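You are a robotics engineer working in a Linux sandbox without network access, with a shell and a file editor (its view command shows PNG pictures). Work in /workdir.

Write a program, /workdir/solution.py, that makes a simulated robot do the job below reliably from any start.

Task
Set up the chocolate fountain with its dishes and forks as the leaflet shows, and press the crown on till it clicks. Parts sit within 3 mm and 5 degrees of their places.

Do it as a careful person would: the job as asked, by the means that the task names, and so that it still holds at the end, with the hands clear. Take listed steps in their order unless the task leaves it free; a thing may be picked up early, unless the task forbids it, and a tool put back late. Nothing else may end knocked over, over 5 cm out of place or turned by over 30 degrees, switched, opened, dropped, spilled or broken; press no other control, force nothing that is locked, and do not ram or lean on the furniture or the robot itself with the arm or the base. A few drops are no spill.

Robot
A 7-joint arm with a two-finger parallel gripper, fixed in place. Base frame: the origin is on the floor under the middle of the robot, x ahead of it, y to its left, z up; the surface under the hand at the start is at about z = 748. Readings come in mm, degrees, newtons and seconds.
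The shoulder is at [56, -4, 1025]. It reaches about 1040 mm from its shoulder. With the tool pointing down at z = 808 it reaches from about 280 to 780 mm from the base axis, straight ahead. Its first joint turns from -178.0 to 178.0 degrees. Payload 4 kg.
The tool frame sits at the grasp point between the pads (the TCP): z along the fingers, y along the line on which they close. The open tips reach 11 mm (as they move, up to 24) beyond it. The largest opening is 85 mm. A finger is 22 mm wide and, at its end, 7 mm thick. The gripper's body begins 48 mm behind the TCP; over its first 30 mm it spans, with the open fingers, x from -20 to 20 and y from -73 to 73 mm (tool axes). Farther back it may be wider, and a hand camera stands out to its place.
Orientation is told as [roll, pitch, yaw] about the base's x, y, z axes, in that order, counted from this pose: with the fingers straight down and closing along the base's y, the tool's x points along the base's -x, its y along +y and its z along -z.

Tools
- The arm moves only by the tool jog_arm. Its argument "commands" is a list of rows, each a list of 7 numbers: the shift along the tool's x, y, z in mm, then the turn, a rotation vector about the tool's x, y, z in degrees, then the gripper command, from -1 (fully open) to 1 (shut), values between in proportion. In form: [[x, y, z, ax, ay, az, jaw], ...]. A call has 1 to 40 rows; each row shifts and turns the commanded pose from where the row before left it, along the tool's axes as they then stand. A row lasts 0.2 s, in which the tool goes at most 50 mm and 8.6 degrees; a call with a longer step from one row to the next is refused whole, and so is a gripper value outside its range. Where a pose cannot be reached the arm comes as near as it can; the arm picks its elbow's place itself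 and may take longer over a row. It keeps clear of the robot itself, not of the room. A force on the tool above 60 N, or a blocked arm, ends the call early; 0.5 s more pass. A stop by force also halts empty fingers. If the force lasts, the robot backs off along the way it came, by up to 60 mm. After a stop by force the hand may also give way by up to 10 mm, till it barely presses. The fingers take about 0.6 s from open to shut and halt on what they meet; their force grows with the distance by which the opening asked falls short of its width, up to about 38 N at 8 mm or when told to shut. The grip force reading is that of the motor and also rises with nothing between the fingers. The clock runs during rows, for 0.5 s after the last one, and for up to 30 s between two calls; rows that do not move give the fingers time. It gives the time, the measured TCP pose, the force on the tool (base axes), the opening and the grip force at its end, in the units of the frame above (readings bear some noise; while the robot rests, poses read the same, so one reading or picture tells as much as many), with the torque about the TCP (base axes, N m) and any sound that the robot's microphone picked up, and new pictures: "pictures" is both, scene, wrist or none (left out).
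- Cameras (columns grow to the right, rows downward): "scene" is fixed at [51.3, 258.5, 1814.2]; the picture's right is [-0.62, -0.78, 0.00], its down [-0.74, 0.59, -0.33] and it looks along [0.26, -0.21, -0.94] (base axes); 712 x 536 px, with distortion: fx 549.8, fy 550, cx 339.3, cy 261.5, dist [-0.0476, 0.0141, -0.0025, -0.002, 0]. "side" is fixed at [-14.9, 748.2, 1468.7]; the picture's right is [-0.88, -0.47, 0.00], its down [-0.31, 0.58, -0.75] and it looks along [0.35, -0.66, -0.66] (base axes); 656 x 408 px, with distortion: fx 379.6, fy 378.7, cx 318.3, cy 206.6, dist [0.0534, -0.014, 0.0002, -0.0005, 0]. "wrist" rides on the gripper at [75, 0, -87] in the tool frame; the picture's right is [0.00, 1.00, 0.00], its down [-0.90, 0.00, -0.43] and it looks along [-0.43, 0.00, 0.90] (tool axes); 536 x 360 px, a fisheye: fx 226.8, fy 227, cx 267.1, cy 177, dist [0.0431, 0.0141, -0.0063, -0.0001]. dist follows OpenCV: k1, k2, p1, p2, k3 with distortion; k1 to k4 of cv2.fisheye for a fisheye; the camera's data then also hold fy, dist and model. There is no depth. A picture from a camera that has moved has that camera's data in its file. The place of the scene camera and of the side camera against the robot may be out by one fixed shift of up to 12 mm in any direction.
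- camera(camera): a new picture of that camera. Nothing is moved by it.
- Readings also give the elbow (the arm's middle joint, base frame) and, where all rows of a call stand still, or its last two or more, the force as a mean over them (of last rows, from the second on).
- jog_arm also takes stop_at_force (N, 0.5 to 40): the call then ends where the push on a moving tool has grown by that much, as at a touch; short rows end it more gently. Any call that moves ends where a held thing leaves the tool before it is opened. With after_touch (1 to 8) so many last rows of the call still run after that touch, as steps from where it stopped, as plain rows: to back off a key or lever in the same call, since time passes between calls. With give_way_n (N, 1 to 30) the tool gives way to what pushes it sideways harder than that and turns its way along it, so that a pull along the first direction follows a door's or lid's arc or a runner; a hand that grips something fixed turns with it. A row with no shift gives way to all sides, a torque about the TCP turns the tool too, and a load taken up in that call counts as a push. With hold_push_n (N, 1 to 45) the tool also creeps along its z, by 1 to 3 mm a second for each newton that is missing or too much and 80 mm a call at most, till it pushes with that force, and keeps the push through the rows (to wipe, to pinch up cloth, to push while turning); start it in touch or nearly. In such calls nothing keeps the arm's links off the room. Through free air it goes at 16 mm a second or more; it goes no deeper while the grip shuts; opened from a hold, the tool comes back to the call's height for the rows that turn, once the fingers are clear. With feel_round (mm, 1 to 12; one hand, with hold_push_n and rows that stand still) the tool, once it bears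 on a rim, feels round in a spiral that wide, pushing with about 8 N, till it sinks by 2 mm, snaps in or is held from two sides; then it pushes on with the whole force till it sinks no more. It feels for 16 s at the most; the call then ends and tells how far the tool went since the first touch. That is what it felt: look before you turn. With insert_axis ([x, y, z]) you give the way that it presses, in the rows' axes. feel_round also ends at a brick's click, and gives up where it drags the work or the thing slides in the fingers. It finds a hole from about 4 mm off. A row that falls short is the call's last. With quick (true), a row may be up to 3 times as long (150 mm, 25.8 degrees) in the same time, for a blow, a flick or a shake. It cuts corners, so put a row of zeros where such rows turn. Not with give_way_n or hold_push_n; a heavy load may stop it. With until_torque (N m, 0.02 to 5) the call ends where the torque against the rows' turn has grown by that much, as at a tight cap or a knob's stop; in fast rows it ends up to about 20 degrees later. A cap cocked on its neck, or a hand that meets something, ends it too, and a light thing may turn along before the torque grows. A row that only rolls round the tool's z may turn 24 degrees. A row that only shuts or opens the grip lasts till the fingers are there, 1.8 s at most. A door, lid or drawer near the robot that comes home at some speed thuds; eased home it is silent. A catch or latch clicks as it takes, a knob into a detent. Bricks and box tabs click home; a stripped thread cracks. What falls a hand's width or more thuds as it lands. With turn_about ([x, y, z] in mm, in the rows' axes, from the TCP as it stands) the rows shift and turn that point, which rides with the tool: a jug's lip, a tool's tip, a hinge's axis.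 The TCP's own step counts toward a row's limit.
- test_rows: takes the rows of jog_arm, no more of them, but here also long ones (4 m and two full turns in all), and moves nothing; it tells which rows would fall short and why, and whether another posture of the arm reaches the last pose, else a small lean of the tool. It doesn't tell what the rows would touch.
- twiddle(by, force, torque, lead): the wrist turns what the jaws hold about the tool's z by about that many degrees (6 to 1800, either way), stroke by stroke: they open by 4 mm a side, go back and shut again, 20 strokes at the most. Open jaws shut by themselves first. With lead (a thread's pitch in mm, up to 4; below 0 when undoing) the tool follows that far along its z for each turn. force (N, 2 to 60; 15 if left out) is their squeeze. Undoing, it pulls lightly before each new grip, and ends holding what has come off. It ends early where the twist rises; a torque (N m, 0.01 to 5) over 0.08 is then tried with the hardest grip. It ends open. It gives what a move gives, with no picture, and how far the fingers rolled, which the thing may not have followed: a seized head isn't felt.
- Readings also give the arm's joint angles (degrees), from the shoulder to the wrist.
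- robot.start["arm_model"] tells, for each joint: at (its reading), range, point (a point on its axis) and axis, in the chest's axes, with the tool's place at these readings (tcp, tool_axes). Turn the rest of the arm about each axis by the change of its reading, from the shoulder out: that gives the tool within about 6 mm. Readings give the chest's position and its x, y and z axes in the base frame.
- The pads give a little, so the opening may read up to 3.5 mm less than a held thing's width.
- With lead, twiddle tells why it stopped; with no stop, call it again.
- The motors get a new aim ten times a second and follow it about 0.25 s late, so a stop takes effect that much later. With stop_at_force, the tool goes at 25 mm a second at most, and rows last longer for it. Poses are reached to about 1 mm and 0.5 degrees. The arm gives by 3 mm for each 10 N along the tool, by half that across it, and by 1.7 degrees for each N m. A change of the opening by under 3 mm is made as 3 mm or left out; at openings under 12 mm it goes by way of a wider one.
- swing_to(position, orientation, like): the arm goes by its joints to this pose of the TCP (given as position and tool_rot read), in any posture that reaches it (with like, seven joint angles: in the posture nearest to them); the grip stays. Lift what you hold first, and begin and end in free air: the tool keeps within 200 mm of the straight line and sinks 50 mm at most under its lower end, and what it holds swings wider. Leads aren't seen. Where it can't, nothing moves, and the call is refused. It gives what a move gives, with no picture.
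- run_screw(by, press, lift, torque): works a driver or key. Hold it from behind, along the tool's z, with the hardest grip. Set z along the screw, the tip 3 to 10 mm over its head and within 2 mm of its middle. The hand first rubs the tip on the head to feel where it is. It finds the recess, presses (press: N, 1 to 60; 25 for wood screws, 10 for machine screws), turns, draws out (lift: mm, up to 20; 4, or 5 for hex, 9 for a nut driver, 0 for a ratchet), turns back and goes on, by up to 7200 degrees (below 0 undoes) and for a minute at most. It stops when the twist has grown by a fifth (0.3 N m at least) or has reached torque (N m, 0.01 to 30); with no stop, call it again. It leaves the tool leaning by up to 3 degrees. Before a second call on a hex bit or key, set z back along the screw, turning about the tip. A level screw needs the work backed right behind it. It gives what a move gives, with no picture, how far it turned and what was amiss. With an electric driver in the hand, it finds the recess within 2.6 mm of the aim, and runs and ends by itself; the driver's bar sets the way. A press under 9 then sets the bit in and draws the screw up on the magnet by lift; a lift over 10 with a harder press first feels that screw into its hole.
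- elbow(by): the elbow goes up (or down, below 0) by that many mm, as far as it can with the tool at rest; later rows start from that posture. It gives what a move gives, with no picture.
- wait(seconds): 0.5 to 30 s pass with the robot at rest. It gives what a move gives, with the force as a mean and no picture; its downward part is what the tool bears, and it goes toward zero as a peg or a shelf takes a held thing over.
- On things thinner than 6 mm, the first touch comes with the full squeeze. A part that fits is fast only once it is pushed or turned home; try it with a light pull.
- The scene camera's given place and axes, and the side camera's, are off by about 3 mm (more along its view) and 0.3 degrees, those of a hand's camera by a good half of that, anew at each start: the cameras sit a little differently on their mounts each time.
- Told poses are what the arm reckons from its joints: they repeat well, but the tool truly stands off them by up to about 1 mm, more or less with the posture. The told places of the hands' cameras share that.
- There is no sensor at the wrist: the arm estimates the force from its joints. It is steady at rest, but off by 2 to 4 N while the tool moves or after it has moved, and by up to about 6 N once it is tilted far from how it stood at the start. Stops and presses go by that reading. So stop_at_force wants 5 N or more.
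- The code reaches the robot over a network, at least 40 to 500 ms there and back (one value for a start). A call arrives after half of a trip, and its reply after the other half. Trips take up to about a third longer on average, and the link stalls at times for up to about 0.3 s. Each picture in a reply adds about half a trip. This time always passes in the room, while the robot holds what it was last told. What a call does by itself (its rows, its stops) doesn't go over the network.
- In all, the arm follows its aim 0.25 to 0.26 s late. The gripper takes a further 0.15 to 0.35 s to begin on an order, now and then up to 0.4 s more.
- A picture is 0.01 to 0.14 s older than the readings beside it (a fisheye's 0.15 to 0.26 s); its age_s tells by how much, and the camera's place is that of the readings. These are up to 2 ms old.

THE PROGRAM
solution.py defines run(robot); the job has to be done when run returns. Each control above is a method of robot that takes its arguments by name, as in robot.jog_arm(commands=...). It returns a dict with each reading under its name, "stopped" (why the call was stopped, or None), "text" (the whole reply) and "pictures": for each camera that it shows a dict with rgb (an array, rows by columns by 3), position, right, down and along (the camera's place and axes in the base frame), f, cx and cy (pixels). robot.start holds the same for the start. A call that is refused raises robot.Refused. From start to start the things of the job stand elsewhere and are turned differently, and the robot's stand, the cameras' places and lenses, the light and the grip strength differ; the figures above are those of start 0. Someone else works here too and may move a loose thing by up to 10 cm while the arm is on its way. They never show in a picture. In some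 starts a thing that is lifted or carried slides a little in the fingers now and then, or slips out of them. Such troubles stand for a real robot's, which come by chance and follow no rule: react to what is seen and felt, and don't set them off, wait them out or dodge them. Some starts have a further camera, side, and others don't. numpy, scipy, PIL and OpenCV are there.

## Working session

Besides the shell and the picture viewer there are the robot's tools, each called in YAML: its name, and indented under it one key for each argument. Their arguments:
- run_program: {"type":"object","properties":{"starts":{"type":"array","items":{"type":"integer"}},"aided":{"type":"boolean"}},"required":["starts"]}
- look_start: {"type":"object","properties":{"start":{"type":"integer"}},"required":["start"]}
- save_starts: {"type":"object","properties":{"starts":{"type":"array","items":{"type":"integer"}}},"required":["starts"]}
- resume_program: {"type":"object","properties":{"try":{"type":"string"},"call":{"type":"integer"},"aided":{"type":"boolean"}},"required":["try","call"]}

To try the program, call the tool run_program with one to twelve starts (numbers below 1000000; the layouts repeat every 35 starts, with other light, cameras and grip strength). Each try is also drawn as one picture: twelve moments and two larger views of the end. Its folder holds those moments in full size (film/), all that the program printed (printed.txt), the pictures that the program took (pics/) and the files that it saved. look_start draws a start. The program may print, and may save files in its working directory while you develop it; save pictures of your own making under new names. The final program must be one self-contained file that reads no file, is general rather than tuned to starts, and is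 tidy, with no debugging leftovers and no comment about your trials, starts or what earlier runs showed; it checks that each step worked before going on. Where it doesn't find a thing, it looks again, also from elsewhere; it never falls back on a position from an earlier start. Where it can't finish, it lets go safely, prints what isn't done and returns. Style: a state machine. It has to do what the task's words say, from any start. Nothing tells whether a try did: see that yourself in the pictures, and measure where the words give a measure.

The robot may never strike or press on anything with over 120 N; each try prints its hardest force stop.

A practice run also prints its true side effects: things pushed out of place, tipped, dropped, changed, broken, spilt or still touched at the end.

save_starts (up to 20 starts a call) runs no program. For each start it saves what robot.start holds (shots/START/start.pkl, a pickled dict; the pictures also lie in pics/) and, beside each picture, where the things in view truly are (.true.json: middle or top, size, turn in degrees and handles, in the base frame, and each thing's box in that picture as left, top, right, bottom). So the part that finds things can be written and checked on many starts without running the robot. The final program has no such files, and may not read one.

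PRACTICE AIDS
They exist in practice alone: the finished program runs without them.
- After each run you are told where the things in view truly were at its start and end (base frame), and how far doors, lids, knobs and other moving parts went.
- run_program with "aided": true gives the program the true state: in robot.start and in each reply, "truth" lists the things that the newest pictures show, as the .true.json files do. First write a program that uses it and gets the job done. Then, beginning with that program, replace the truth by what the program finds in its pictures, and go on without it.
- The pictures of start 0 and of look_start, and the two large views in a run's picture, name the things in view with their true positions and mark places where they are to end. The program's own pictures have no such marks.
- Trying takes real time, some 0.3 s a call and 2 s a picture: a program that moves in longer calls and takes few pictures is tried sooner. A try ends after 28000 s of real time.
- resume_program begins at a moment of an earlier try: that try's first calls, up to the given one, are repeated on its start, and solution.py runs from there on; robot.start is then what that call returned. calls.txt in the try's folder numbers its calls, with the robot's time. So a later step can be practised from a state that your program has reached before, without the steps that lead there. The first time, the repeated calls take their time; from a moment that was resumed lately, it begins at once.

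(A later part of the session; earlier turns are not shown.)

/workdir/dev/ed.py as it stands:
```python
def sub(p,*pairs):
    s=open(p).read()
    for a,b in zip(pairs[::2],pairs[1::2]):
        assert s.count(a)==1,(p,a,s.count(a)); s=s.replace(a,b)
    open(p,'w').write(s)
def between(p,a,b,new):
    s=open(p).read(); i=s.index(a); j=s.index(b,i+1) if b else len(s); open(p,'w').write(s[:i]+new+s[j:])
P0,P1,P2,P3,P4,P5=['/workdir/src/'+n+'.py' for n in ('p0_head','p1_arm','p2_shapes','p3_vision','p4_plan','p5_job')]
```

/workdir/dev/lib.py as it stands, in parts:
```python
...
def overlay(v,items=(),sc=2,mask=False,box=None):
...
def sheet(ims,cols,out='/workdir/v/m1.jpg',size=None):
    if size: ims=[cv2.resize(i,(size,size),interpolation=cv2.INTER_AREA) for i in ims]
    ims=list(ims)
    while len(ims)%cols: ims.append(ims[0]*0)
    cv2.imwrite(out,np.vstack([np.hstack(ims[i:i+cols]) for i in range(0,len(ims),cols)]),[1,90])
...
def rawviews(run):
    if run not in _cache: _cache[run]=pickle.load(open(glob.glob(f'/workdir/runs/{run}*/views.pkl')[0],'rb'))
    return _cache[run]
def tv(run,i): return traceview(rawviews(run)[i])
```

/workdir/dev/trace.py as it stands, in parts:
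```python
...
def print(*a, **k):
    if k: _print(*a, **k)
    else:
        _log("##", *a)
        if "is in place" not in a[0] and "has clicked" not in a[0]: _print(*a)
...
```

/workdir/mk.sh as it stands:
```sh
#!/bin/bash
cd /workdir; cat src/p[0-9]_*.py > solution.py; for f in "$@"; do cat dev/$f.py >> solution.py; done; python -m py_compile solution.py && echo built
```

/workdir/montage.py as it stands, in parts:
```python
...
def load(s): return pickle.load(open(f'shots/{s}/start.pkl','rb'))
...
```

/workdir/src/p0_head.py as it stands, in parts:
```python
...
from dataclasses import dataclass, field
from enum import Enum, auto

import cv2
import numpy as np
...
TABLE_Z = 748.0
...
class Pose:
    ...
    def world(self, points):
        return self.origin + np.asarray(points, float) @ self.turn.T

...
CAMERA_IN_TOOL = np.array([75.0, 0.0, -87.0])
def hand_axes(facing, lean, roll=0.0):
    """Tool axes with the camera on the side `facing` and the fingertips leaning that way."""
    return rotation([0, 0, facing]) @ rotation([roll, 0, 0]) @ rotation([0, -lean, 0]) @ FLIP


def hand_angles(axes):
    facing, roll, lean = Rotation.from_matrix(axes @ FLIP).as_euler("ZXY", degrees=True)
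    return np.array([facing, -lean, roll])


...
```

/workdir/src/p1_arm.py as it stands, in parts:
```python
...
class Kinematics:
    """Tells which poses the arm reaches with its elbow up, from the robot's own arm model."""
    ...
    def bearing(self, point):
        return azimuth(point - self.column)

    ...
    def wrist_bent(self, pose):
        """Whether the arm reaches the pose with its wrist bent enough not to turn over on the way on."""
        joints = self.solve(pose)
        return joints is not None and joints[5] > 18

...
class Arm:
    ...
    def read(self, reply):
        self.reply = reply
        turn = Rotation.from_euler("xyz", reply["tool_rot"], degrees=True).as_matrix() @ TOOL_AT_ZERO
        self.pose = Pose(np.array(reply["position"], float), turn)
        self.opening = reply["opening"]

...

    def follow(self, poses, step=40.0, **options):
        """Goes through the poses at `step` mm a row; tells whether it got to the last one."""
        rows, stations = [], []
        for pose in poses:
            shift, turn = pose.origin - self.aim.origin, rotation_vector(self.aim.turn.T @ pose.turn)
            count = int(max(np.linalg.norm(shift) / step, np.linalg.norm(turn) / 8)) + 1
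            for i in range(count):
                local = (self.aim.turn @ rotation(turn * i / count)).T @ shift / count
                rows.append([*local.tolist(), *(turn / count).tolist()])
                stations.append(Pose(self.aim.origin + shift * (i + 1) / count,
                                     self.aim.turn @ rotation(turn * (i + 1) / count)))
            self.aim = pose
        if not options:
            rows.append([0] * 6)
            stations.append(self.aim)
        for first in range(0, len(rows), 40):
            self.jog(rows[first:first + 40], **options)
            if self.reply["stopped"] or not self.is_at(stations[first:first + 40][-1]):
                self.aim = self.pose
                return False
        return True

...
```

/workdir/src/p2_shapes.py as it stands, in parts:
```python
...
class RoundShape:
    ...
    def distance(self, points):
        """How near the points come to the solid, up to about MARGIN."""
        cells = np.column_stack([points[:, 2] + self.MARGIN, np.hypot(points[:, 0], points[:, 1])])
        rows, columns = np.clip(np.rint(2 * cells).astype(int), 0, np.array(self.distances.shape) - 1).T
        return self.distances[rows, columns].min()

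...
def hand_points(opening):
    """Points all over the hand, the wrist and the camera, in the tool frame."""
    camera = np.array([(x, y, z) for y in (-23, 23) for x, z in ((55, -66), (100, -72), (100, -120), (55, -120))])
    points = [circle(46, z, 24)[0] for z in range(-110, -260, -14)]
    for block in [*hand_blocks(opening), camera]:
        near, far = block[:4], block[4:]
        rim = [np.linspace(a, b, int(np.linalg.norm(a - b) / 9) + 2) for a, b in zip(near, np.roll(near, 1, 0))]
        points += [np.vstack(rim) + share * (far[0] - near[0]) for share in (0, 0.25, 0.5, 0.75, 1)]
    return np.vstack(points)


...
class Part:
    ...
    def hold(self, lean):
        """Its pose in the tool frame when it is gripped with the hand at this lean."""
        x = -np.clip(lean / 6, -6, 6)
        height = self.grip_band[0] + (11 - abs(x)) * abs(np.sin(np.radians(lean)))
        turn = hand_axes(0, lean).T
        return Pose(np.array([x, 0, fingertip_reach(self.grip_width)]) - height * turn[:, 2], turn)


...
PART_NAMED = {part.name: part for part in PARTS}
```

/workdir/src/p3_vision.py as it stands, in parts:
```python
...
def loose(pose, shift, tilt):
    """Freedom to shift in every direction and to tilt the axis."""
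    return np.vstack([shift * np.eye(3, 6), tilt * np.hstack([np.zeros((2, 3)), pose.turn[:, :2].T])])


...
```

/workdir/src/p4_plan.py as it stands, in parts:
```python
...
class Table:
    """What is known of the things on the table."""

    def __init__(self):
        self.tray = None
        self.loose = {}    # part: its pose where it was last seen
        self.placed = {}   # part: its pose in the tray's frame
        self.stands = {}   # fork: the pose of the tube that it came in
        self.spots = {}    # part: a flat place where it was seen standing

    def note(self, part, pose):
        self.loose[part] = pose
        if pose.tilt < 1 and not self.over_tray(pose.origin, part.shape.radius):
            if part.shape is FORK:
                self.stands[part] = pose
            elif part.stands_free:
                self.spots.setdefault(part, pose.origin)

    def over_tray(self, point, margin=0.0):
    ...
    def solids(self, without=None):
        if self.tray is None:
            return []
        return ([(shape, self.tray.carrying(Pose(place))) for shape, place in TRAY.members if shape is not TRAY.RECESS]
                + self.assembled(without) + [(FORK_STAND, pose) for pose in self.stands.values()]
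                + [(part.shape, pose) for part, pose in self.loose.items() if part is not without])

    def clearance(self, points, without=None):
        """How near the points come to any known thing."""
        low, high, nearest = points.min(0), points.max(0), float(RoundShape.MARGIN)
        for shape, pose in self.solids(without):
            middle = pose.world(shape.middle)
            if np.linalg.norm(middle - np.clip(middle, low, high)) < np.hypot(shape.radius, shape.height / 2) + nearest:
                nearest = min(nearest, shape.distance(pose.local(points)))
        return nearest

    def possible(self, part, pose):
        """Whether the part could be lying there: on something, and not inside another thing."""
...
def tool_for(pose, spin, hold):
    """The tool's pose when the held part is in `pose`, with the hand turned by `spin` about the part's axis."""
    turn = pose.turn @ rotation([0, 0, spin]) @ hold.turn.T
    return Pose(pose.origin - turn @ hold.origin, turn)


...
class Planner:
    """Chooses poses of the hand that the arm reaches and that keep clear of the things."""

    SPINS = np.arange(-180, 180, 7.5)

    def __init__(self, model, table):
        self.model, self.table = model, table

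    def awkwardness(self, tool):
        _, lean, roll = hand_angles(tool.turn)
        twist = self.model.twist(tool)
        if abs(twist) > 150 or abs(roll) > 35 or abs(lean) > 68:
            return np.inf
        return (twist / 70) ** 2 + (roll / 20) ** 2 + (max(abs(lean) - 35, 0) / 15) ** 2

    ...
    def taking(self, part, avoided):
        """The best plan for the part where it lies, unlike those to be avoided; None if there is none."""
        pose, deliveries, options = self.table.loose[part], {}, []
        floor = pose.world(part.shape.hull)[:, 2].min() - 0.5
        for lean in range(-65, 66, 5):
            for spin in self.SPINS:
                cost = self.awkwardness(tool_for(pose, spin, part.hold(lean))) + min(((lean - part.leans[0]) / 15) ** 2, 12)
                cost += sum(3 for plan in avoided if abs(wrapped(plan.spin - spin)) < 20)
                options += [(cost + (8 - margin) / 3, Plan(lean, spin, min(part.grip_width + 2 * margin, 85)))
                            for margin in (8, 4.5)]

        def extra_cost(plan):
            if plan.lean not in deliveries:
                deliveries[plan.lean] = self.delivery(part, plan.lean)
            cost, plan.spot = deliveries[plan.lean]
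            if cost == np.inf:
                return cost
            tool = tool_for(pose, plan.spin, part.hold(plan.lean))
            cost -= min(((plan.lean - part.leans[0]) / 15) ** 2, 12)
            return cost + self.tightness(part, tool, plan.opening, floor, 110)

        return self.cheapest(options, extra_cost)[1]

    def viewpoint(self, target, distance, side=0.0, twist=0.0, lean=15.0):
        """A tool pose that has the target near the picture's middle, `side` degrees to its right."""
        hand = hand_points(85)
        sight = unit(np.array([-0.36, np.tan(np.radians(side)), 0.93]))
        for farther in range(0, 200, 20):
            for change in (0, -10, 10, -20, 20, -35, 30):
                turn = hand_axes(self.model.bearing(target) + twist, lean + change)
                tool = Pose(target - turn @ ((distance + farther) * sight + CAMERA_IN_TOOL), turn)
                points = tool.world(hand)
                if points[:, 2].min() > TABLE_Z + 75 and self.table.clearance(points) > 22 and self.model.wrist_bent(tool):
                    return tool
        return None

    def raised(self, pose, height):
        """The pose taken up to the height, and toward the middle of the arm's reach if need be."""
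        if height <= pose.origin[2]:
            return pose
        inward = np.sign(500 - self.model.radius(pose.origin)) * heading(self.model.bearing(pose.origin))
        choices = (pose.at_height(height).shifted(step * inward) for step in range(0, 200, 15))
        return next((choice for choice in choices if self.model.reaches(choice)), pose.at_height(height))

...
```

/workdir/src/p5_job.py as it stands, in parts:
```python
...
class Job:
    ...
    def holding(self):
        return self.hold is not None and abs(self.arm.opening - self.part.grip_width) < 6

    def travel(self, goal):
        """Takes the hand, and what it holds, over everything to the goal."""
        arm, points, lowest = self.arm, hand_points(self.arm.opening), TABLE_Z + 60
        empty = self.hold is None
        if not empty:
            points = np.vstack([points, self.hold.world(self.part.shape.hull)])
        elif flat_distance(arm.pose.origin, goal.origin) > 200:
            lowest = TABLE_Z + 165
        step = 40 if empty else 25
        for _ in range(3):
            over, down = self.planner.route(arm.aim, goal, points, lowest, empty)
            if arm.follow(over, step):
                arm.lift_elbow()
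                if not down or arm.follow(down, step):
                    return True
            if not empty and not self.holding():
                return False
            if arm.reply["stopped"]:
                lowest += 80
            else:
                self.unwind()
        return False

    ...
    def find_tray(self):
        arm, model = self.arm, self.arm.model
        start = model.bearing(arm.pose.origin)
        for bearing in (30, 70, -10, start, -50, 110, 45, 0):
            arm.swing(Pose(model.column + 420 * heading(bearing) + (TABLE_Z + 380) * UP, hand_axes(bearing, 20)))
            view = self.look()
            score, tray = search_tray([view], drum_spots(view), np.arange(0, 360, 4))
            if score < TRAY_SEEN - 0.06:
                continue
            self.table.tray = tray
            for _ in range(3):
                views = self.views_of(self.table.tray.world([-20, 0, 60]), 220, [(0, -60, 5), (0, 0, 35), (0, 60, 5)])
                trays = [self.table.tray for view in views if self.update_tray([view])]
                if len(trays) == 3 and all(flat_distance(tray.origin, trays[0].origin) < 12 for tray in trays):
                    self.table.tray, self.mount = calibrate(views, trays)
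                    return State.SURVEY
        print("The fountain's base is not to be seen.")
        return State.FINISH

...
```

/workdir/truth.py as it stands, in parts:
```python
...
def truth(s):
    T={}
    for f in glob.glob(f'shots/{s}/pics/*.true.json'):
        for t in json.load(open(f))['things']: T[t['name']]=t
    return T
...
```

```bash
cd /workdir && python - <<'E'
exec(open('dev/ed.py').read())
sub(P4,'''    """What is known of the things on the table."""

    def __init__(self):
        self.tray = None
''','''    """What is known of the things on the table."""

    # Boxes that the hand stays out of: beyond the table's ends, where chairs stand, and round the leaflet.
    KEEP_OUT = (((-135, 515, -50), (900, 900, 250)), ((-135, -900, -50), (900, -515, 250)),
                ((200, -260, 0), (600, 260, 240)))

    def __init__(self):
        self.frame = None  # the tray's pose as first seen, in which KEEP_OUT is given
        self.tray = None
''','''                nearest = min(nearest, shape.distance(pose.local(points)))
        return nearest
''','''                nearest = min(nearest, shape.distance(pose.local(points)))
        local = self.frame.local(points)
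        return min(nearest, *(np.linalg.norm(local - np.clip(local, *box), axis=1).min() for box in self.KEEP_OUT))
''','''        if self.tray is None:
            return []
''','','''sum(3 for plan in avoided''','''sum(6 for plan in avoided''')
sub(P2,'range(-110, -260, -14)','range(-110, -330, -14)')
sub(P1,'''    def follow(self, poses''','''    def is_blocked(self):
        return bool(self.reply["stopped"]) or np.linalg.norm(self.reply["force"]) > 9

    def follow(self, poses''')
sub(P5,'''                if not down or arm.follow(down, step):
                    return True
            if not empty and not self.holding():
                return False
            if arm.reply["stopped"]:
''','''                if not down or arm.follow(down, 22):
                    return True
                if arm.is_blocked():
                    arm.follow([pose for pose in down[::-1] if pose.origin[2] > arm.aim.origin[2]] + over[-1:], 15)
                    return False
            if not empty and not self.holding():
                return False
            if arm.is_blocked():
''','''            self.table.tray = tray
            for _ in range(3):''','''            self.table.frame = self.table.tray = tray
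            for _ in range(3):''')
E
cat > dev/plans.py <<'E'
exec(open('dev/lib.py').read())
for run in sys.argv[1:]:
    V=rawviews(run); st=int(run.split('start')[1])
    start=pickle.load(open(f'shots/{st%35}/start.pkl','rb')); model=Kinematics(start)
    print('==',run)
    last={}
    for i,v in enumerate(V):
        if v['part'] and not v['hold'] and v['part'] in v['loose'] and v['opening']<80 and v['part'] not in last: last[v['part']]=i
    frame=[Pose(*v['tray']) for v in V if v['tray']][0]
    for n,i in last.items():
        v=V[i]; T=Table(); T.frame=frame; T.tray=Pose(*v['tray']); T.placed={PART_NAMED[k]:Pose(*p) for k,p in v['placed'].items()}
        for k,p in V[list(last.values())[0]]['loose'].items(): T.note(PART_NAMED[k],Pose(*p))
        T.loose={}
        for k,p in v['loose'].items(): T.note(PART_NAMED[k],Pose(*p))
        P=Planner(model,T); part=PART_NAMED[n]; t0=time.time(); plan=P.taking(part,[]); t0=time.time()-t0
        ko=Table.KEEP_OUT; Table.KEEP_OUT=(((2000,0,0),(2001,1,1)),); old=P.taking(part,[]); Table.KEEP_OUT=ko
        vp=[P.viewpoint(T.loose[part].world(part.shape.middle),150+part.shape.height/2+part.shape.radius/2,*d) for d in [(20,0,12),(-20,0,12)]]
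        f=lambda p: p and (p.lean,float(p.spin),p.spot is not None,hand_angles(tool_for(T.loose[part],p.spin,part.hold(p.lean)).turn).round().tolist())
        if f(plan)!=f(old) or any(p is None or frame.local(p.origin)[2]>170 for p in vp): print(n,frame.local(T.loose[part].origin),round(T.loose[part].tilt),f(old),'->',f(plan),f'{t0:.1f}s',[p and frame.local(p.origin).round() for p in vp])
E
python dev/plans.py 014_start87 014_start101 014_start76 013_start73 011_start75 011_start72
```

```text
== 014_start87
auger [  59.45 -300.41   14.57] 0 (10, 37.5, False, [37.0, 10.0, 0.0]) -> (10, 37.5, False, [37.0, 10.0, 0.0]) 0.1s [array([  46., -223.,  182.]), array([  28., -372.,  182.])]
tower [  59.95 -209.8    17.  ] 0 (15, 45.0, False, [45.0, 15.0, 0.0]) -> (15, 45.0, False, [45.0, 15.0, 0.0]) 5.7s [array([  37., -132.,  197.]), array([  41., -289.,  197.])]
middle tier [-171.58  437.38   12.16] 9 (20, -67.5, False, [113.0, 16.0, -8.0]) -> (20, -75.0, False, [105.0, 17.0, -9.0]) 7.8s [array([-243.,  448.,  102.]), array([-131.,  383.,  102.])]
crown [  59.78 -389.73   16.58] 0 (10, 30.0, False, [30.0, 10.0, 0.0]) -> (10, 30.0, False, [30.0, 10.0, 0.0]) 3.6s [array([  57., -328.,   92.]), None]
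banana dish [-168.37 -454.64   25.25] 86 (-25, 7.5, False, [138.0, 61.0, -9.0]) -> (65, -150.0, True, [-40.0, -20.0, 32.0]) 7.0s [array([-158., -406.,   94.]), array([-250., -528.,  164.])]
blue fork [ -35.83 -398.2    19.27] 0 (5, 30.0, False, [30.0, 5.0, 0.0]) -> (5, 30.0, False, [30.0, 5.0, 0.0]) 0.1s [array([ -38., -324.,  159.]), array([ -76., -509.,  289.])]
== 014_start101
auger [  58.56 -300.86    9.82] 0 (10, 37.5, False, [37.0, 10.0, 0.0]) -> (10, 37.5, False, [37.0, 10.0, 0.0]) 0.1s [array([  46., -224.,  177.]), array([  26., -372.,  177.])]
tower [-209.63 -293.27   -0.38] 0 (10, 30.0, False, [30.0, 10.0, 0.0]) -> (10, 30.0, False, [30.0, 10.0, 0.0]) 5.2s [array([-212., -212.,  180.]), array([-248., -365.,  180.])]
crown [  58.99 -390.89   12.07] 0 (10, 30.0, False, [30.0, 10.0, 0.0]) -> (10, 30.0, False, [30.0, 10.0, 0.0]) 3.3s [array([  58., -329.,   88.]), None]
banana dish [-160.23 -445.99    7.56] 22 (5, 157.5, False, [-27.0, -16.0, 7.0]) -> (-25, -60.0, False, [118.0, -4.0, 7.0]) 7.1s [array([-136., -394.,   97.]), array([-246., -502.,  163.])]
blue fork [ -36.33 -400.24   14.04] 0 (5, 22.5, False, [22.0, 5.0, 0.0]) -> (5, 22.5, False, [22.0, 5.0, 0.0]) 0.2s [array([ -34., -326.,  154.]), array([-176., -465.,  235.])]
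== 014_start76
auger [  62.11 -299.63   12.24] 0 (10, 22.5, False, [23.0, 10.0, 0.0]) -> (10, 22.5, False, [23.0, 10.0, 0.0]) 0.2s [array([  71., -222.,  180.]), array([  12., -360.,  180.])]
tower [  61.62 -209.38   14.1 ] 0 (20, 30.0, False, [30.0, 20.0, 0.0]) -> (20, 30.0, False, [30.0, 20.0, 0.0]) 6.1s [array([  60., -128.,  194.]), array([  22., -280.,  194.])]
== 013_start73
auger [  58.08 -300.5    12.99] 0 (10, 15.0, False, [15.0, 10.0, 0.0]) -> (10, 15.0, False, [15.0, 10.0, 0.0]) 0.2s [array([  73., -224.,  180.]), array([   3., -357.,  180.])]
tower [  58.27 -210.44   14.76] 0 (10, 22.5, False, [23.0, 10.0, 0.0]) -> (10, 22.5, False, [23.0, 10.0, 0.0]) 5.6s [array([  64., -129.,  195.]), array([  13., -278.,  195.])]
strawberry dish [-166.9  -446.05   10.48] 22 (5, 150.0, False, [-33.0, -16.0, 5.0]) -> (20, 135.0, False, [-47.0, -2.0, -0.0]) 1.8s [array([-132., -395.,   96.]), array([-234., -466.,   96.])]
== 011_start75
auger [  58.07 -304.29   10.35] 0 (10, 30.0, False, [30.0, 10.0, 0.0]) -> (10, 30.0, False, [30.0, 10.0, 0.0]) 0.1s [array([  55., -226.,  178.]), array([  18., -371.,  178.])]
tower [  58.42 -214.81   13.61] 0 (15, 37.5, False, [37.0, 15.0, 0.0]) -> (15, 37.5, False, [37.0, 15.0, 0.0]) 6.3s [array([  47., -134.,  194.]), array([  28., -290.,  194.])]
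crown [  58.04 -394.52   12.67] 0 (10, 22.5, False, [23.0, 10.0, 0.0]) -> (10, 22.5, False, [23.0, 10.0, 0.0]) 3.9s [array([  62., -333.,   88.]), None]
banana dish [-173.55 -458.56   22.02] 86 (45, 97.5, True, [-43.0, -41.0, 7.0]) -> (65, 120.0, True, [-41.0, -21.0, 29.0]) 7.7s [array([-156., -412.,   91.]), array([-237., -524.,  128.])]
blue fork [ -36.99 -403.46   15.65] 0 (5, 22.5, False, [22.0, 5.0, 0.0]) -> (5, 22.5, False, [22.0, 5.0, 0.0]) 0.2s [array([ -29., -330.,  155.]), array([ -91., -508.,  285.])]
== 011_start72
auger [  59.42 -300.8    12.55] 0 (10, 22.5, False, [23.0, 10.0, 0.0]) -> (10, 22.5, False, [23.0, 10.0, 0.0]) 0.2s [array([  65., -223.,  180.]), array([  12., -363.,  180.])]
tower [  58.86 -210.72   13.25] 0 (20, 30.0, False, [30.0, 20.0, 0.0]) -> (20, 30.0, False, [30.0, 20.0, 0.0]) 5.2s [array([  56., -130.,  193.]), array([  21., -283.,  193.])]
crown [  60.06 -390.8    13.54] 0 (10, 15.0, False, [15.0, 10.0, 0.0]) -> (10, 15.0, False, [15.0, 10.0, 0.0]) 4.0s [array([  72., -330.,   89.]), None]
```

```bash
cd /workdir && python - <<'E'
exec(open('dev/ed.py').read())
sub(P4,'(((-135, 515, -50), (900, 900, 250)), ((-135, -900, -50), (900, -515, 250)),','(((-135, 530, -50), (900, 900, 250)), ((-135, -900, -50), (900, -530, 250)),')
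between(P4,'        for farther in range(0, 200, 20):','    def raised','''        for farther, tilted, turned in self.VIEW_CHANGES:
            turn = hand_axes(self.model.bearing(target) + twist + turned, lean + tilted)
            tool = Pose(target - turn @ ((distance + farther) * sight + CAMERA_IN_TOOL), turn)
            points = tool.world(hand)
            if points[:, 2].min() > TABLE_Z + 75 and self.table.clearance(points) > 20 and self.model.wrist_bent(tool):
                return tool
        return None

''')
sub(P4,'''    SPINS = np.arange(-180, 180, 7.5)
''','''    SPINS = np.arange(-180, 180, 7.5)
    VIEW_CHANGES = sorted(product(range(0, 200, 20), (0, -10, 10, -20, 20, -35, 30), (0, -30, 30, -60, 60)),
                          key=lambda change: change[0] + 0.5 * abs(change[1]) + abs(change[2]))
''')
sub(P0,'from enum import Enum, auto\n','from enum import Enum, auto\nfrom itertools import product\n')
E
sed -i 's/frame.local(p.origin)\[2\]>170/abs(frame.local(p.origin)[1])>440/' dev/plans.py
sed -i 's/\[p and frame.local(p.origin).round() for p in vp\]/[p and (frame.local(p.world(CAMERA_IN_TOOL))-frame.local(T.loose[part].origin)).round() for p in vp]/' dev/plans.py
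python dev/plans.py 014_start87 014_start101 014_start76 013_start73 011_start75 011_start72
```

```text
== 014_start87
middle tier [-171.58  437.38   12.16] 9 (20, -67.5, False, [113.0, 16.0, -8.0]) -> (20, -67.5, False, [113.0, 16.0, -8.0]) 9.6s [array([-43.,  59., 190.]), array([ 69.,  -6., 190.])]
banana dish [-168.37 -454.64   25.25] 86 (-25, 7.5, False, [138.0, 61.0, -9.0]) -> (65, -150.0, True, [-40.0, -20.0, 32.0]) 7.7s [array([ 57.,  19., 170.]), array([-42., -73., 170.])]
== 014_start101
banana dish [-160.23 -445.99    7.56] 22 (5, 157.5, False, [-27.0, -16.0, 7.0]) -> (-20, -60.0, False, [118.0, 1.0, 7.0]) 7.4s [array([ 82.,  10., 179.]), array([-34., -84., 179.])]
== 014_start76
== 013_start73
middle tier [-181.12  439.79   11.2 ] 9 (25, -67.5, False, [114.0, 20.0, -8.0]) -> (25, -67.5, False, [114.0, 20.0, -8.0]) 5.9s [array([-43.,  59., 190.]), array([ 69.,  -7., 190.])]
strawberry dish [-166.9  -446.05   10.48] 22 (5, 150.0, False, [-33.0, -16.0, 5.0]) -> (15, 135.0, False, [-47.0, -7.0, -0.0]) 1.3s [array([ 66.,   6., 187.]), array([-36., -65., 187.])]
== 011_start75
banana dish [-173.55 -458.56   22.02] 86 (45, 97.5, True, [-43.0, -41.0, 7.0]) -> (65, 120.0, True, [-41.0, -21.0, 29.0]) 8.9s [array([ 61.,  12., 170.]), array([-19., -92., 188.])]
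== 011_start72
marshmallow dish [-197.94 -436.92    8.58] 21 (10, -150.0, False, [29.0, 29.0, 8.0]) -> (10, -150.0, False, [29.0, 29.0, 8.0]) 1.7s [array([ 58.,  19., 187.]), array([-36., -62., 187.])]
blue fork [ -35.46 -399.35   15.6 ] 0 (5, 7.5, False, [8.0, 5.0, 0.0]) -> (5, 7.5, False, [8.0, 5.0, 0.0]) 0.2s [array([ 64.,  41., 240.]), array([-13., -75., 240.])]
```

```bash
cd /workdir && ./mk.sh trace
```

```text
built
```

run_program:
  starts: [122,136,104,106]
  aided: true

```text
start 122: the program ran to its end; ended at 1046 s after 576 calls; force stops 0; side effects: none; picture: runs/015_start122/film.png
truly, at the start (base frame, mm): chocolate fountain base middle [264.0, 530.0, 786.0], turned -45.0 degrees; fountain basin middle [59.0, 834.0, 775.0], turned -45.0 degrees; spiral auger middle [547.0, 389.0, 825.0], turned -45.0 degrees; fountain tower middle [484.0, 453.0, 828.0], turned -45.0 degrees; large fountain tier middle [47.0, 638.0, 776.0], turned -45.0 degrees; middle fountain tier middle [-141.0, 744.0, 770.0], turned 160.0 degrees; small fountain tier middle [177.0, 742.0, 773.0], turned -45.0 degrees; strawberry dish middle [368.0, 191.0, 774.0], turned -61.0 degrees; marshmallow dish middle [295.0, 302.0, 780.0], turned -77.0 degrees; banana dish middle [512.0, 104.0, 771.0], turned 47.0 degrees; fudge dish middle [386.0, 274.0, 780.0], turned -45.0 degrees; blue dipping fork middle [550.0, 252.0, 814.0], turned -45.0 degrees; green dipping fork middle [457.0, 345.0, 814.0], turned -45.0 degrees; orange dipping fork middle [410.0, 392.0, 814.0], turned -45.0 degrees; purple dipping fork middle [503.0, 298.0, 814.0], turned -45.0 degrees; fountain crown middle [611.0, 325.0, 772.0], turned -45.0 degrees
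truly, at the end (base frame, mm): chocolate fountain base middle [264.0, 530.0, 786.0], turned -45.0 degrees; fountain basin middle [292.0, 558.0, 819.0], turned -67.0 degrees; spiral auger middle [292.0, 558.0, 873.0], turned -11.0 degrees; fountain tower middle [292.0, 558.0, 876.0], turned -24.0 degrees; large fountain tier middle [292.0, 557.0, 854.0], turned -68.0 degrees; middle fountain tier middle [293.0, 558.0, 886.0], turned 115.0 degrees; small fountain tier middle [293.0, 558.0, 917.0], turned -60.0 degrees; strawberry dish middle [136.0, 537.0, 776.0], turned -4.0 degrees; marshmallow dish middle [181.0, 492.0, 776.0], turned -26.0 degrees; banana dish middle [226.0, 448.0, 776.0], turned 160.0 degrees; fudge dish middle [272.0, 402.0, 776.0], turned -45.0 degrees; blue dipping fork middle [180.0, 598.0, 816.0], turned -1.0 degrees; green dipping fork middle [232.0, 651.0, 816.0], turned -6.0 degrees; orange dipping fork middle [385.0, 498.0, 816.0], turned -30.0 degrees; purple dipping fork middle [332.0, 445.0, 816.0], turned -22.0 degrees; fountain crown middle [292.0, 558.0, 948.0], turned 1.0 degrees
The fingers missed the fudge dish.
The fountain is set up.

start 136: the program ran to its end; ended at 901 s after 550 calls; force stops 0; side effects: none; picture: runs/015_start136/film.png
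truly, at the start (base frame, mm): chocolate fountain base middle [194.0, 460.0, 786.0], turned -45.0 degrees; fountain basin middle [-12.0, 764.0, 775.0], turned -45.0 degrees; spiral auger middle [476.0, 318.0, 825.0], turned -45.0 degrees; fountain tower middle [281.0, 134.0, 816.0], turned -173.0 degrees; large fountain tier middle [-24.0, 567.0, 776.0], turned -45.0 degrees; middle fountain tier middle [-187.0, 662.0, 772.0], turned 140.0 degrees; small fountain tier middle [106.0, 672.0, 773.0], turned -45.0 degrees; strawberry dish middle [362.0, 157.0, 780.0], turned -45.0 degrees; marshmallow dish middle [231.0, 234.0, 780.0], turned 136.0 degrees; banana dish middle [430.0, 56.0, 775.0], turned 157.0 degrees; fudge dish middle [105.0, 317.0, 768.0], turned 48.0 degrees; blue dipping fork middle [479.0, 181.0, 814.0], turned -45.0 degrees; green dipping fork middle [386.0, 275.0, 814.0], turned -45.0 degrees; orange dipping fork middle [339.0, 321.0, 814.0], turned -45.0 degrees; purple dipping fork middle [433.0, 228.0, 814.0], turned -45.0 degrees; fountain crown middle [540.0, 255.0, 772.0], turned -45.0 degrees
truly, at the end (base frame, mm): chocolate fountain base middle [194.0, 460.0, 786.0], turned -45.0 degrees; fountain basin middle [222.0, 487.0, 819.0], turned -68.0 degrees; spiral auger middle [222.0, 487.0, 873.0], turned -10.0 degrees; fountain tower middle [222.0, 488.0, 876.0], turned -113.0 degrees; large fountain tier middle [222.0, 489.0, 854.0], turned -77.0 degrees; middle fountain tier middle [222.0, 488.0, 886.0], turned 96.0 degrees; small fountain tier middle [222.0, 487.0, 917.0], turned -52.0 degrees; strawberry dish middle [66.0, 467.0, 776.0], turned 30.0 degrees; marshmallow dish middle [110.0, 422.0, 776.0], turned -111.0 degrees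; banana dish middle [155.0, 377.0, 776.0], turned -51.0 degrees; fudge dish middle [201.0, 331.0, 776.0], turned 33.0 degrees; blue dipping fork middle [109.0, 527.0, 816.0], turned 13.0 degrees; green dipping fork middle [161.0, 580.0, 816.0], turned 0.0 degrees; orange dipping fork middle [314.0, 427.0, 816.0], turned -38.0 degrees; purple dipping fork middle [262.0, 375.0, 816.0], turned -15.0 degrees; fountain crown middle [222.0, 488.0, 948.0], turned 8.0 degrees
The fountain is set up.

start 104: the program ran to its end; ended at 834 s after 493 calls; force stops 0; side effects: none; picture: runs/015_start104/film.png
truly, at the start (base frame, mm): chocolate fountain base middle [370.0, 424.0, 786.0], turned -45.0 degrees; fountain basin middle [165.0, 728.0, 775.0], turned -45.0 degrees; spiral auger middle [653.0, 283.0, 825.0], turned -45.0 degrees; fountain tower middle [590.0, 347.0, 828.0], turned -45.0 degrees; large fountain tier middle [153.0, 532.0, 776.0], turned -45.0 degrees; middle fountain tier middle [15.0, 591.0, 775.0], turned -105.0 degrees; small fountain tier middle [283.0, 637.0, 773.0], turned -45.0 degrees; strawberry dish middle [539.0, 122.0, 780.0], turned -45.0 degrees; marshmallow dish middle [390.0, 201.0, 780.0], turned 47.0 degrees; banana dish middle [612.0, 17.0, 768.0], turned -84.0 degrees; fudge dish middle [492.0, 168.0, 780.0], turned -45.0 degrees; blue dipping fork middle [656.0, 146.0, 814.0], turned -45.0 degrees; green dipping fork middle [563.0, 239.0, 814.0], turned -45.0 degrees; orange dipping fork middle [516.0, 286.0, 814.0], turned -45.0 degrees; purple dipping fork middle [609.0, 193.0, 814.0], turned -45.0 degrees; fountain crown middle [717.0, 219.0, 772.0], turned -45.0 degrees
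truly, at the end (base frame, mm): chocolate fountain base middle [370.0, 424.0, 786.0], turned -45.0 degrees; fountain basin middle [399.0, 452.0, 819.0], turned -75.0 degrees; spiral auger middle [398.0, 452.0, 873.0], turned -16.0 degrees; fountain tower middle [399.0, 451.0, 876.0], turned -44.0 degrees; large fountain tier middle [398.0, 450.0, 854.0], turned -76.0 degrees; middle fountain tier middle [399.0, 451.0, 886.0], turned -150.0 degrees; small fountain tier middle [399.0, 452.0, 917.0], turned -57.0 degrees; strawberry dish middle [242.0, 431.0, 776.0], turned 38.0 degrees; marshmallow dish middle [288.0, 386.0, 776.0], turned 10.0 degrees; banana dish middle [333.0, 342.0, 776.0], turned -2.0 degrees; fudge dish middle [378.0, 295.0, 776.0], turned 8.0 degrees; blue dipping fork middle [286.0, 492.0, 816.0], turned 7.0 degrees; green dipping fork middle [338.0, 545.0, 816.0], turned -11.0 degrees; orange dipping fork middle [491.0, 392.0, 816.0], turned -32.0 degrees; purple dipping fork middle [438.0, 340.0, 816.0], turned -23.0 degrees; fountain crown middle [399.0, 451.0, 948.0], turned -15.0 degrees
The fountain is set up.

start 106: the program ran to its end; ended at 901 s after 532 calls; force stops 0; side effects: none; picture: runs/015_start106/film.png
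truly, at the start (base frame, mm): chocolate fountain base middle [264.0, 460.0, 786.0], turned -45.0 degrees; fountain basin middle [47.0, 760.0, 775.0], turned -43.0 degrees; spiral auger middle [547.0, 318.0, 825.0], turned -45.0 degrees; fountain tower middle [484.0, 382.0, 828.0], turned -45.0 degrees; large fountain tier middle [41.0, 563.0, 776.0], turned -43.0 degrees; middle fountain tier middle [-74.0, 656.0, 775.0], turned -43.0 degrees; small fountain tier middle [167.0, 673.0, 773.0], turned -43.0 degrees; strawberry dish middle [368.0, 159.0, 780.0], turned 124.0 degrees; marshmallow dish middle [323.0, 238.0, 780.0], turned -45.0 degrees; banana dish middle [479.0, 110.0, 780.0], turned -45.0 degrees; fudge dish middle [427.0, 62.0, 774.0], turned -63.0 degrees; blue dipping fork middle [550.0, 181.0, 814.0], turned -45.0 degrees; green dipping fork middle [457.0, 275.0, 814.0], turned -45.0 degrees; orange dipping fork middle [410.0, 321.0, 814.0], turned -45.0 degrees; purple dipping fork middle [503.0, 228.0, 814.0], turned -45.0 degrees; fountain crown middle [611.0, 255.0, 772.0], turned -45.0 degrees
truly, at the end (base frame, mm): chocolate fountain base middle [264.0, 460.0, 786.0], turned -45.0 degrees; fountain basin middle [292.0, 488.0, 819.0], turned -66.0 degrees; spiral auger middle [292.0, 487.0, 873.0], turned -9.0 degrees; fountain tower middle [292.0, 487.0, 876.0], turned -52.0 degrees; large fountain tier middle [292.0, 487.0, 854.0], turned -66.0 degrees; middle fountain tier middle [292.0, 487.0, 886.0], turned -78.0 degrees; small fountain tier middle [292.0, 487.0, 917.0], turned -58.0 degrees; strawberry dish middle [135.0, 466.0, 776.0], turned -161.0 degrees; marshmallow dish middle [180.0, 421.0, 776.0], turned 0.0 degrees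; banana dish middle [226.0, 377.0, 776.0], turned 45.0 degrees; fudge dish middle [272.0, 331.0, 776.0], turned -37.0 degrees; blue dipping fork middle [179.0, 527.0, 816.0], turned 8.0 degrees; green dipping fork middle [232.0, 580.0, 816.0], turned -7.0 degrees; orange dipping fork middle [384.0, 427.0, 816.0], turned -37.0 degrees; purple dipping fork middle [332.0, 375.0, 816.0], turned -23.0 degrees; fountain crown middle [292.0, 487.0, 948.0], turned 1.0 degrees
The fountain is set up.
```

```bash
cd /workdir; python dev/sum.py runs/015_* | head -120
```

```text
== runs/015_start104
 v3 tray True 0.68 [399.4 451.9 743.9] 44.8 ERR [ 1.  -0.3 -4.1]
 v3 tray True 0.69 [399.  453.1 744.3] 44.9 ERR [ 0.7  0.9 -3.7]
 v3 tray True 0.69 [398.5 452.1 744.1] 44.9 ERR [ 0.1 -0.1 -3.9]
FIND_TRAY  -> SURVEY t=23 call 11 cpu 1 J3 -3.4
 v50 seated middle tier 0.31 [ -0.5  -1.7 124.1] tilt 0.0 ERR [ 0.5 -0.6  0.9] truetilt 1
CHECK middle tier -> NEXT_PART t=335 call 179 cpu 74 J3 -4.0
 v133 seated fudge dish 0.35 [-126.3  -95.4    7. ] tilt 0.0 ERR [-1.5 -0.1 -0.7] truetilt 0
 v133 seated purple fork 0.35 [ -52.  -109.    15.6] tilt 0.0 ERR [ 0.7 -2.2 -1.4] truetilt 1
FINAL_CHECK purple fork -> FINISH t=831 call 492 cpu 103 J3 -1.0
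== runs/015_start106
 v13 measure 0.41 [54. 54. 11.] [ 18.1 366.2  14. ] tilt 0.0 ERR [-16.6  26.    2. ] truetilt 0
TAKE basin -> FIND_PART t=93 call 36 cpu 53 J3 14.0
 v15 measure 0.11 [11. 10.] [ 17.1 365.   10.7] tilt 0.0 ERR [-16.4  24.5  -1.3] truetilt 0
FIND_PART basin -> FIND_PART t=104 call 45 cpu 54 J3 9.8
 v140 seated green fork 0.00 None
 v140 seated purple fork 0.34 [ -52.5 -108.5   14.9] tilt 0.0 ERR [ 0.2 -0.5 -2.1] truetilt 0
FINAL_CHECK purple fork -> FINISH t=899 call 531 cpu 105 J3 -11.2
== runs/015_start122
 v3 tray True 0.67 [292.5 557.3 744.4] 45.2 ERR [ 0.3 -1.1 -3.6]
 v3 tray True 0.71 [294.4 558.3 743.9] 45.2 ERR [ 2.2 -0.1 -4.1]
 v3 tray True 0.69 [293.9 559.1 743.8] 45.2 ERR [ 1.7  0.8 -4.2]
FIND_TRAY  -> SURVEY t=23 call 11 cpu 1 J3 -19.7
 v10 search banana dish 0.15 [ 176.7 -161.1    8.7] tilt 24.8 ERR [ 14.3 458.9   4.1] truetilt 87
SURVEY  -> NEXT_PART t=42 call 25 cpu 48 J3 11.2
 v69 ## The fingers missed the fudge dish.
 v69 jog 259 sf8 [-135.3 -267.9   57.9] tilt 174.9 F [-0.6, -0.5, 1.1] w 64.4 stopped in row 7: the force on the tool changed by as much a
TAKE fudge dish -> FIND_PART t=498 call 260 cpu 91 J3 -11.4
FIND_PART banana dish -> FIND_PART t=568 call 307 cpu 110 J3 15.2
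 v86 plan Plan(lean=65, spin=np.float64(-150.0), opening=57.0, spot=array([ 59.4, 834.7, 760.8])) [-42.3 -24.3  31.8]
TAKE banana dish -> CARRY t=616 call 322 cpu 118 J3 -18.1
CARRY banana dish -> SET_DOWN t=634 call 326 cpu 119 J3 24.3
SET_DOWN banana dish -> FIND_PART t=644 call 332 cpu 119 J3 17.9
 v99 measure 0.02 [1. 2.] [-177.4 -183.3   12.9] tilt 0.0 ERR [-57.8 -31.5   1.2] truetilt 0
FIND_PART marshmallow dish -> FIND_PART t=717 call 375 cpu 127 J3 4.6
 v152 seated green fork 0.00 None
 v152 seated purple fork 0.32 [ -52.3 -107.9   15.6] tilt 0.0 ERR [ 0.1  0.2 -1.4] truetilt 1
FINAL_CHECK purple fork -> FINISH t=1043 call 575 cpu 138 J3 -8.0
== runs/015_start136
 v21 measure 0.41 [41. 49. 32.] [  61.4 -300.1   11.2] tilt 0.0 ERR [ 1.5  0.  -0.8] truetilt 0
TAKE auger -> CARRY t=140 call 73 cpu 54 J3 19.9
 v37 measure 0.41 [63. 55.  3.] [-119.2  230.4   14. ] tilt 0.0 ERR [ 30.1 -80.2   2.5] truetilt 0
TAKE large tier -> FIND_PART t=245 call 133 cpu 66 J3 -40.9
 v39 measure 0.02 [3. 2.] [-120.1  227.7   15.3] tilt 0.0 ERR [ 31.5 -82.7   3.8] truetilt 0
FIND_PART large tier -> FIND_PART t=262 call 146 cpu 68 J3 -17.3
 v57 seated middle tier 0.33 [ -0.1  -0.8 124.1] tilt 0.0 ERR [0.  0.6 0.9] truetilt 0
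CHECK middle tier -> NEXT_PART t=378 call 213 cpu 81 J3 -6.5
 v137 seated purple fork 0.34 [ -52.9 -107.2   15.8] tilt 0.0 ERR [-0.6 -0.4 -1.2] truetilt 1
CHECK purple fork -> NEXT_PART t=877 call 534 cpu 115 J3 -15.6
 v140 seated green fork 0.00 None
 v140 seated purple fork 0.31 [ -53.1 -108.7   15.9] tilt 0.0 ERR [-0.1 -1.3 -1.1] truetilt 1
FINAL_CHECK purple fork -> FINISH t=899 call 549 cpu 116 J3 -3.1
```

```bash
cd /workdir && sed -n "$(grep -n 'NEXT_PART fudge' runs/015_start122/trace.txt | head -1 | cut -d: -f1),+32p" runs/015_start122/trace.txt | cut -c1-220; python - <<'E'
exec(open('dev/lib.py').read())
ims=[]
for i in (69,70,72,73):
    v=tv('015_start122',i); ims.append(overlay(v,[(v.part.shape,v.loose[v.part])] if v.part in v.loose else [],sc=1.6)); print(i,v.opening,[ (n,t['centre'],t['tilt']) for n,t in v.truth.items() if 'dish' in n])
sheet(ims,2)
E
```

```text
NEXT_PART fudge dish -> FIND_PART t=478 call 247 cpu 91 J3 -16.4
  view 67 call 251
  view 68 call 253
  measure 0.74 [74. 74.] [-135.2 -266.7   13.3] tilt 0.0 ERR [-0.1  0.5  1.6] truetilt 0
FIND_PART fudge dish -> TAKE t=488 call 253 cpu 91 J3 -14.7
  plan Plan(lean=5, spin=np.float64(37.5), opening=64, spot=None) [37.5  5.   0. ]
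  view 69 call 256
  measure 0.72 [75. 72. 70.] [-135.3 -266.8   13.2] tilt 0.0 ERR [-0.   0.3  1.5] truetilt 0
  jog 259 {'stop_at_force': 8} [-135.3 -267.9   57.9] tilt 174.9 F [-0.6, -0.5, 1.1] w 64.4 stopped in row 7: the force on the tool changed by as much a 
## The fingers missed the fudge dish.
TAKE fudge dish -> FIND_PART t=498 call 260 cpu 91 J3 -11.4
  view 70 call 263
  view 71 call 265
  measure 0.74 [76. 72.] [-135.2 -267.    12.9] tilt 0.0 ERR [0.2 0.3 1.2] truetilt 0
FIND_PART fudge dish -> TAKE t=505 call 265 cpu 91 J3 -14.9
  plan Plan(lean=5, spin=np.float64(60.0), opening=64, spot=None) [60.  5.  0.]
  view 72 call 268
  measure 0.73 [75. 72. 73.] [-135.2 -267.    13. ] tilt 0.0 ERR [0.2 0.2 1.3] truetilt 0
  jog 273 {'stop_at_force': 8} [-135.8 -266.7   50.4] tilt 174.7 F [-0.7, 0.3, 2.4] w 64.4  
  grip 47.4 37.6
  view 73 call 275
TAKE fudge dish -> CARRY t=520 call 276 cpu 92 J3 -20.0
  view 74 call 279
  held 0.79 foot change [-0.2 -0.2 -0.1] swing 0.3 ERR [-0.2 -0.  -0. ] truetilt 0
  tray True 0.71 [293.  558.8 747.7] 45.1 ERR [ 0.8  0.4 -0.3]
CARRY fudge dish -> INSERT t=525 call 279 cpu 92 J3 -18.9
  jog 280 {'stop_at_force': 8} [-127.2  -95.4   63.1] tilt 174.5 F [-1.9, 0.0, 2.1] w 47.4  
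  view 75 call 281
  held 0.83 foot change [-0.   0.1  0.3] swing 0.2 ERR [-0.2 -0.3  0.2] truetilt 0
  tray True 0.66 [292.8 558.5 747.9] 45.0 ERR [ 0.5  0.2 -0.1]
  jog 284 {'stop_at_force': 8} [-125.9  -96.5   47. ] tilt 174.7 F [0.8, -0.5, 2.7] w 47.4 stopped in row 5: the force on the tool changed by as much a 
INSERT fudge dish -> CHECK t=536 call 286 cpu 93 J3 -18.1
  view 76 call 289
69 64.4 [('strawberry dish', [368.0, 191.0, 774.0], 19), ('marshmallow dish', [355.0, 334.0, 780.0], 0), ('banana dish', [512.0, 104.0, 771.0], 87), ('fudge dish', [386.0, 274.0, 780.0], 0)]
70 85.1 [('strawberry dish', [368.0, 191.0, 774.0], 19), ('marshmallow dish', [355.0, 335.0, 780.0], 0), ('banana dish', [512.0, 104.0, 771.0], 87), ('fudge dish', [386.0, 274.0, 780.0], 0)]
72 64.4 [('strawberry dish', [368.0, 191.0, 774.0], 19), ('marshmallow dish', [355.0, 335.0, 780.0], 0), ('banana dish', [512.0, 104.0, 771.0], 87), ('fudge dish', [386.0, 274.0, 780.0], 0)]
73 47.4 [('strawberry dish', [368.0, 191.0, 774.0], 19), ('marshmallow dish', [355.0, 335.0, 780.0], 0), ('banana dish', [512.0, 104.0, 771.0], 87), ('fudge dish', [386.0, 275.0, 781.0], 0)]
```

View /workdir/v/m1.jpg

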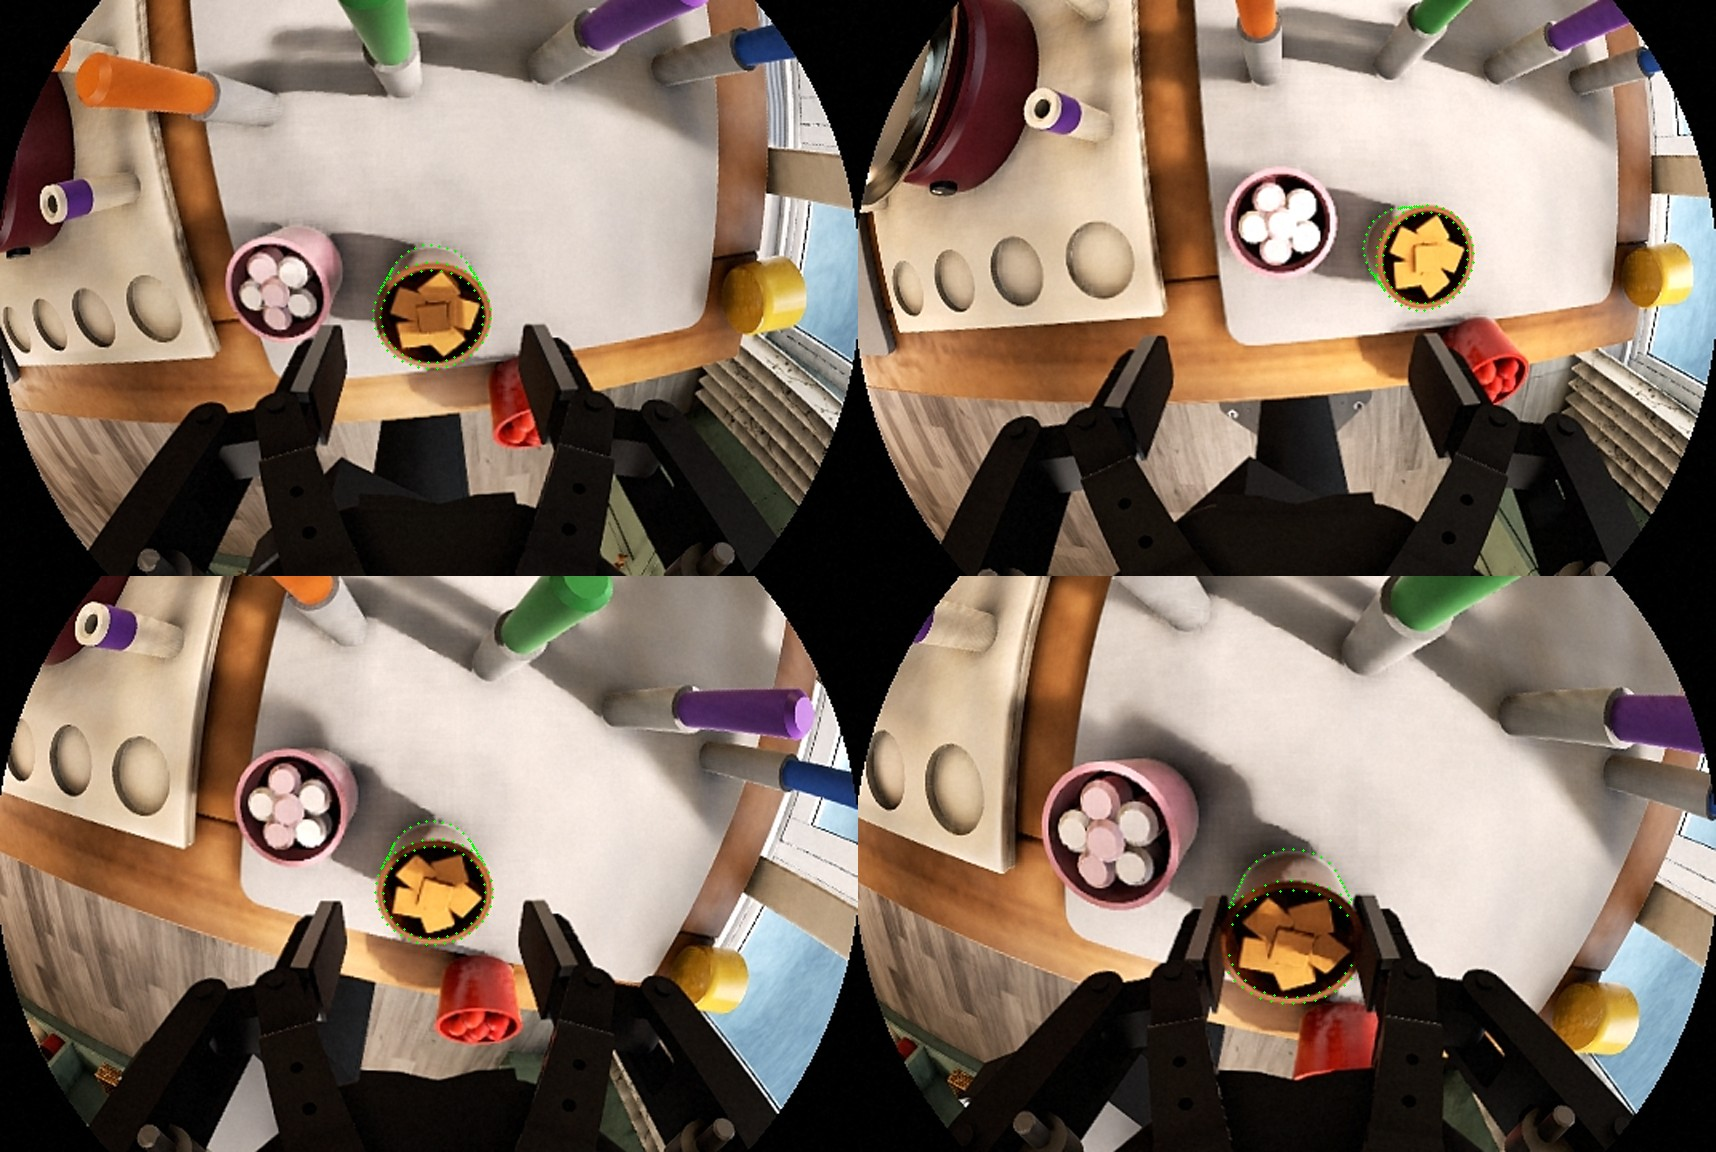

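```bash
cd /workdir && cat > dev/moves.py <<'E'
exec(open('dev/lib.py').read())
for d in sys.argv[1:]:
    V=pickle.load(open(d+'/views.pkl','rb')); last={}
    fr=[Pose(*v['tray']) for v in V if v['tray']]
    if not fr: continue
    fr=fr[0]
    for i,v in enumerate(V):
        for t in v['truth'] or []:
            n=t['name']; c=np.array(t['centre'])
            if n in last:
                j,c0,t0=last[n]
                handled=any(V[k]['hold'] and all(w in n for w in V[k]['part'].split()) for k in range(j,i+1))
                if np.linalg.norm(c-c0)>4 and not handled: print(d[5:],n,f'v{j}->v{i}',fr.local(c0).round(),'->',fr.local(c).round(),'tilt',t0,t['tilt'],'| working on',v['part'],'hand',fr.local(V[i-1]['position']).round(),fr.local(v['position']).round(),'hold' if v['hold'] else '')
            last[n]=(i,c,t['tilt'])
E
python dev/moves.py runs/01[01345]_*
```

```text
011_start75 fountain crown v54->v55 [  57. -395.   24.] -> [   6. -348.   24.] tilt 0 0 | working on crown hand [   9. -447.  101.] [  55. -394.   72.] 
011_start90 fountain basin v10->v11 [ 20. 369.  29.] -> [ 19. 314.  29.] tilt 0 0 | working on basin hand [ -71. -450.  243.] [-46. 399. 114.] 
014_start82 marshmallow dish v58->v59 [-134. -200.   36.] -> [ -77. -198.   36.] tilt 0 0 | working on crown hand [ -7. -70. 241.] [-208. -189.   96.] 
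015_start106 fountain basin v12->v13 [ 17. 366.  29.] -> [ 10. 337.  29.] tilt 0 0 | working on basin hand [ 51. 301. 115.] [ 15. 362.  75.] 
015_start122 marshmallow dish v66->v67 [-179. -181.   35.] -> [-114. -201.   35.] tilt 0 0 | working on fudge dish hand [ -6. -65. 262.] [-159. -197.   98.] 
015_start136 large fountain tier v36->v37 [-121.  231.   29.] -> [-85. 310.  29.] tilt 0 0 | working on large tier hand [-82. 169. 110.] [-126.  225.   78.] 
```

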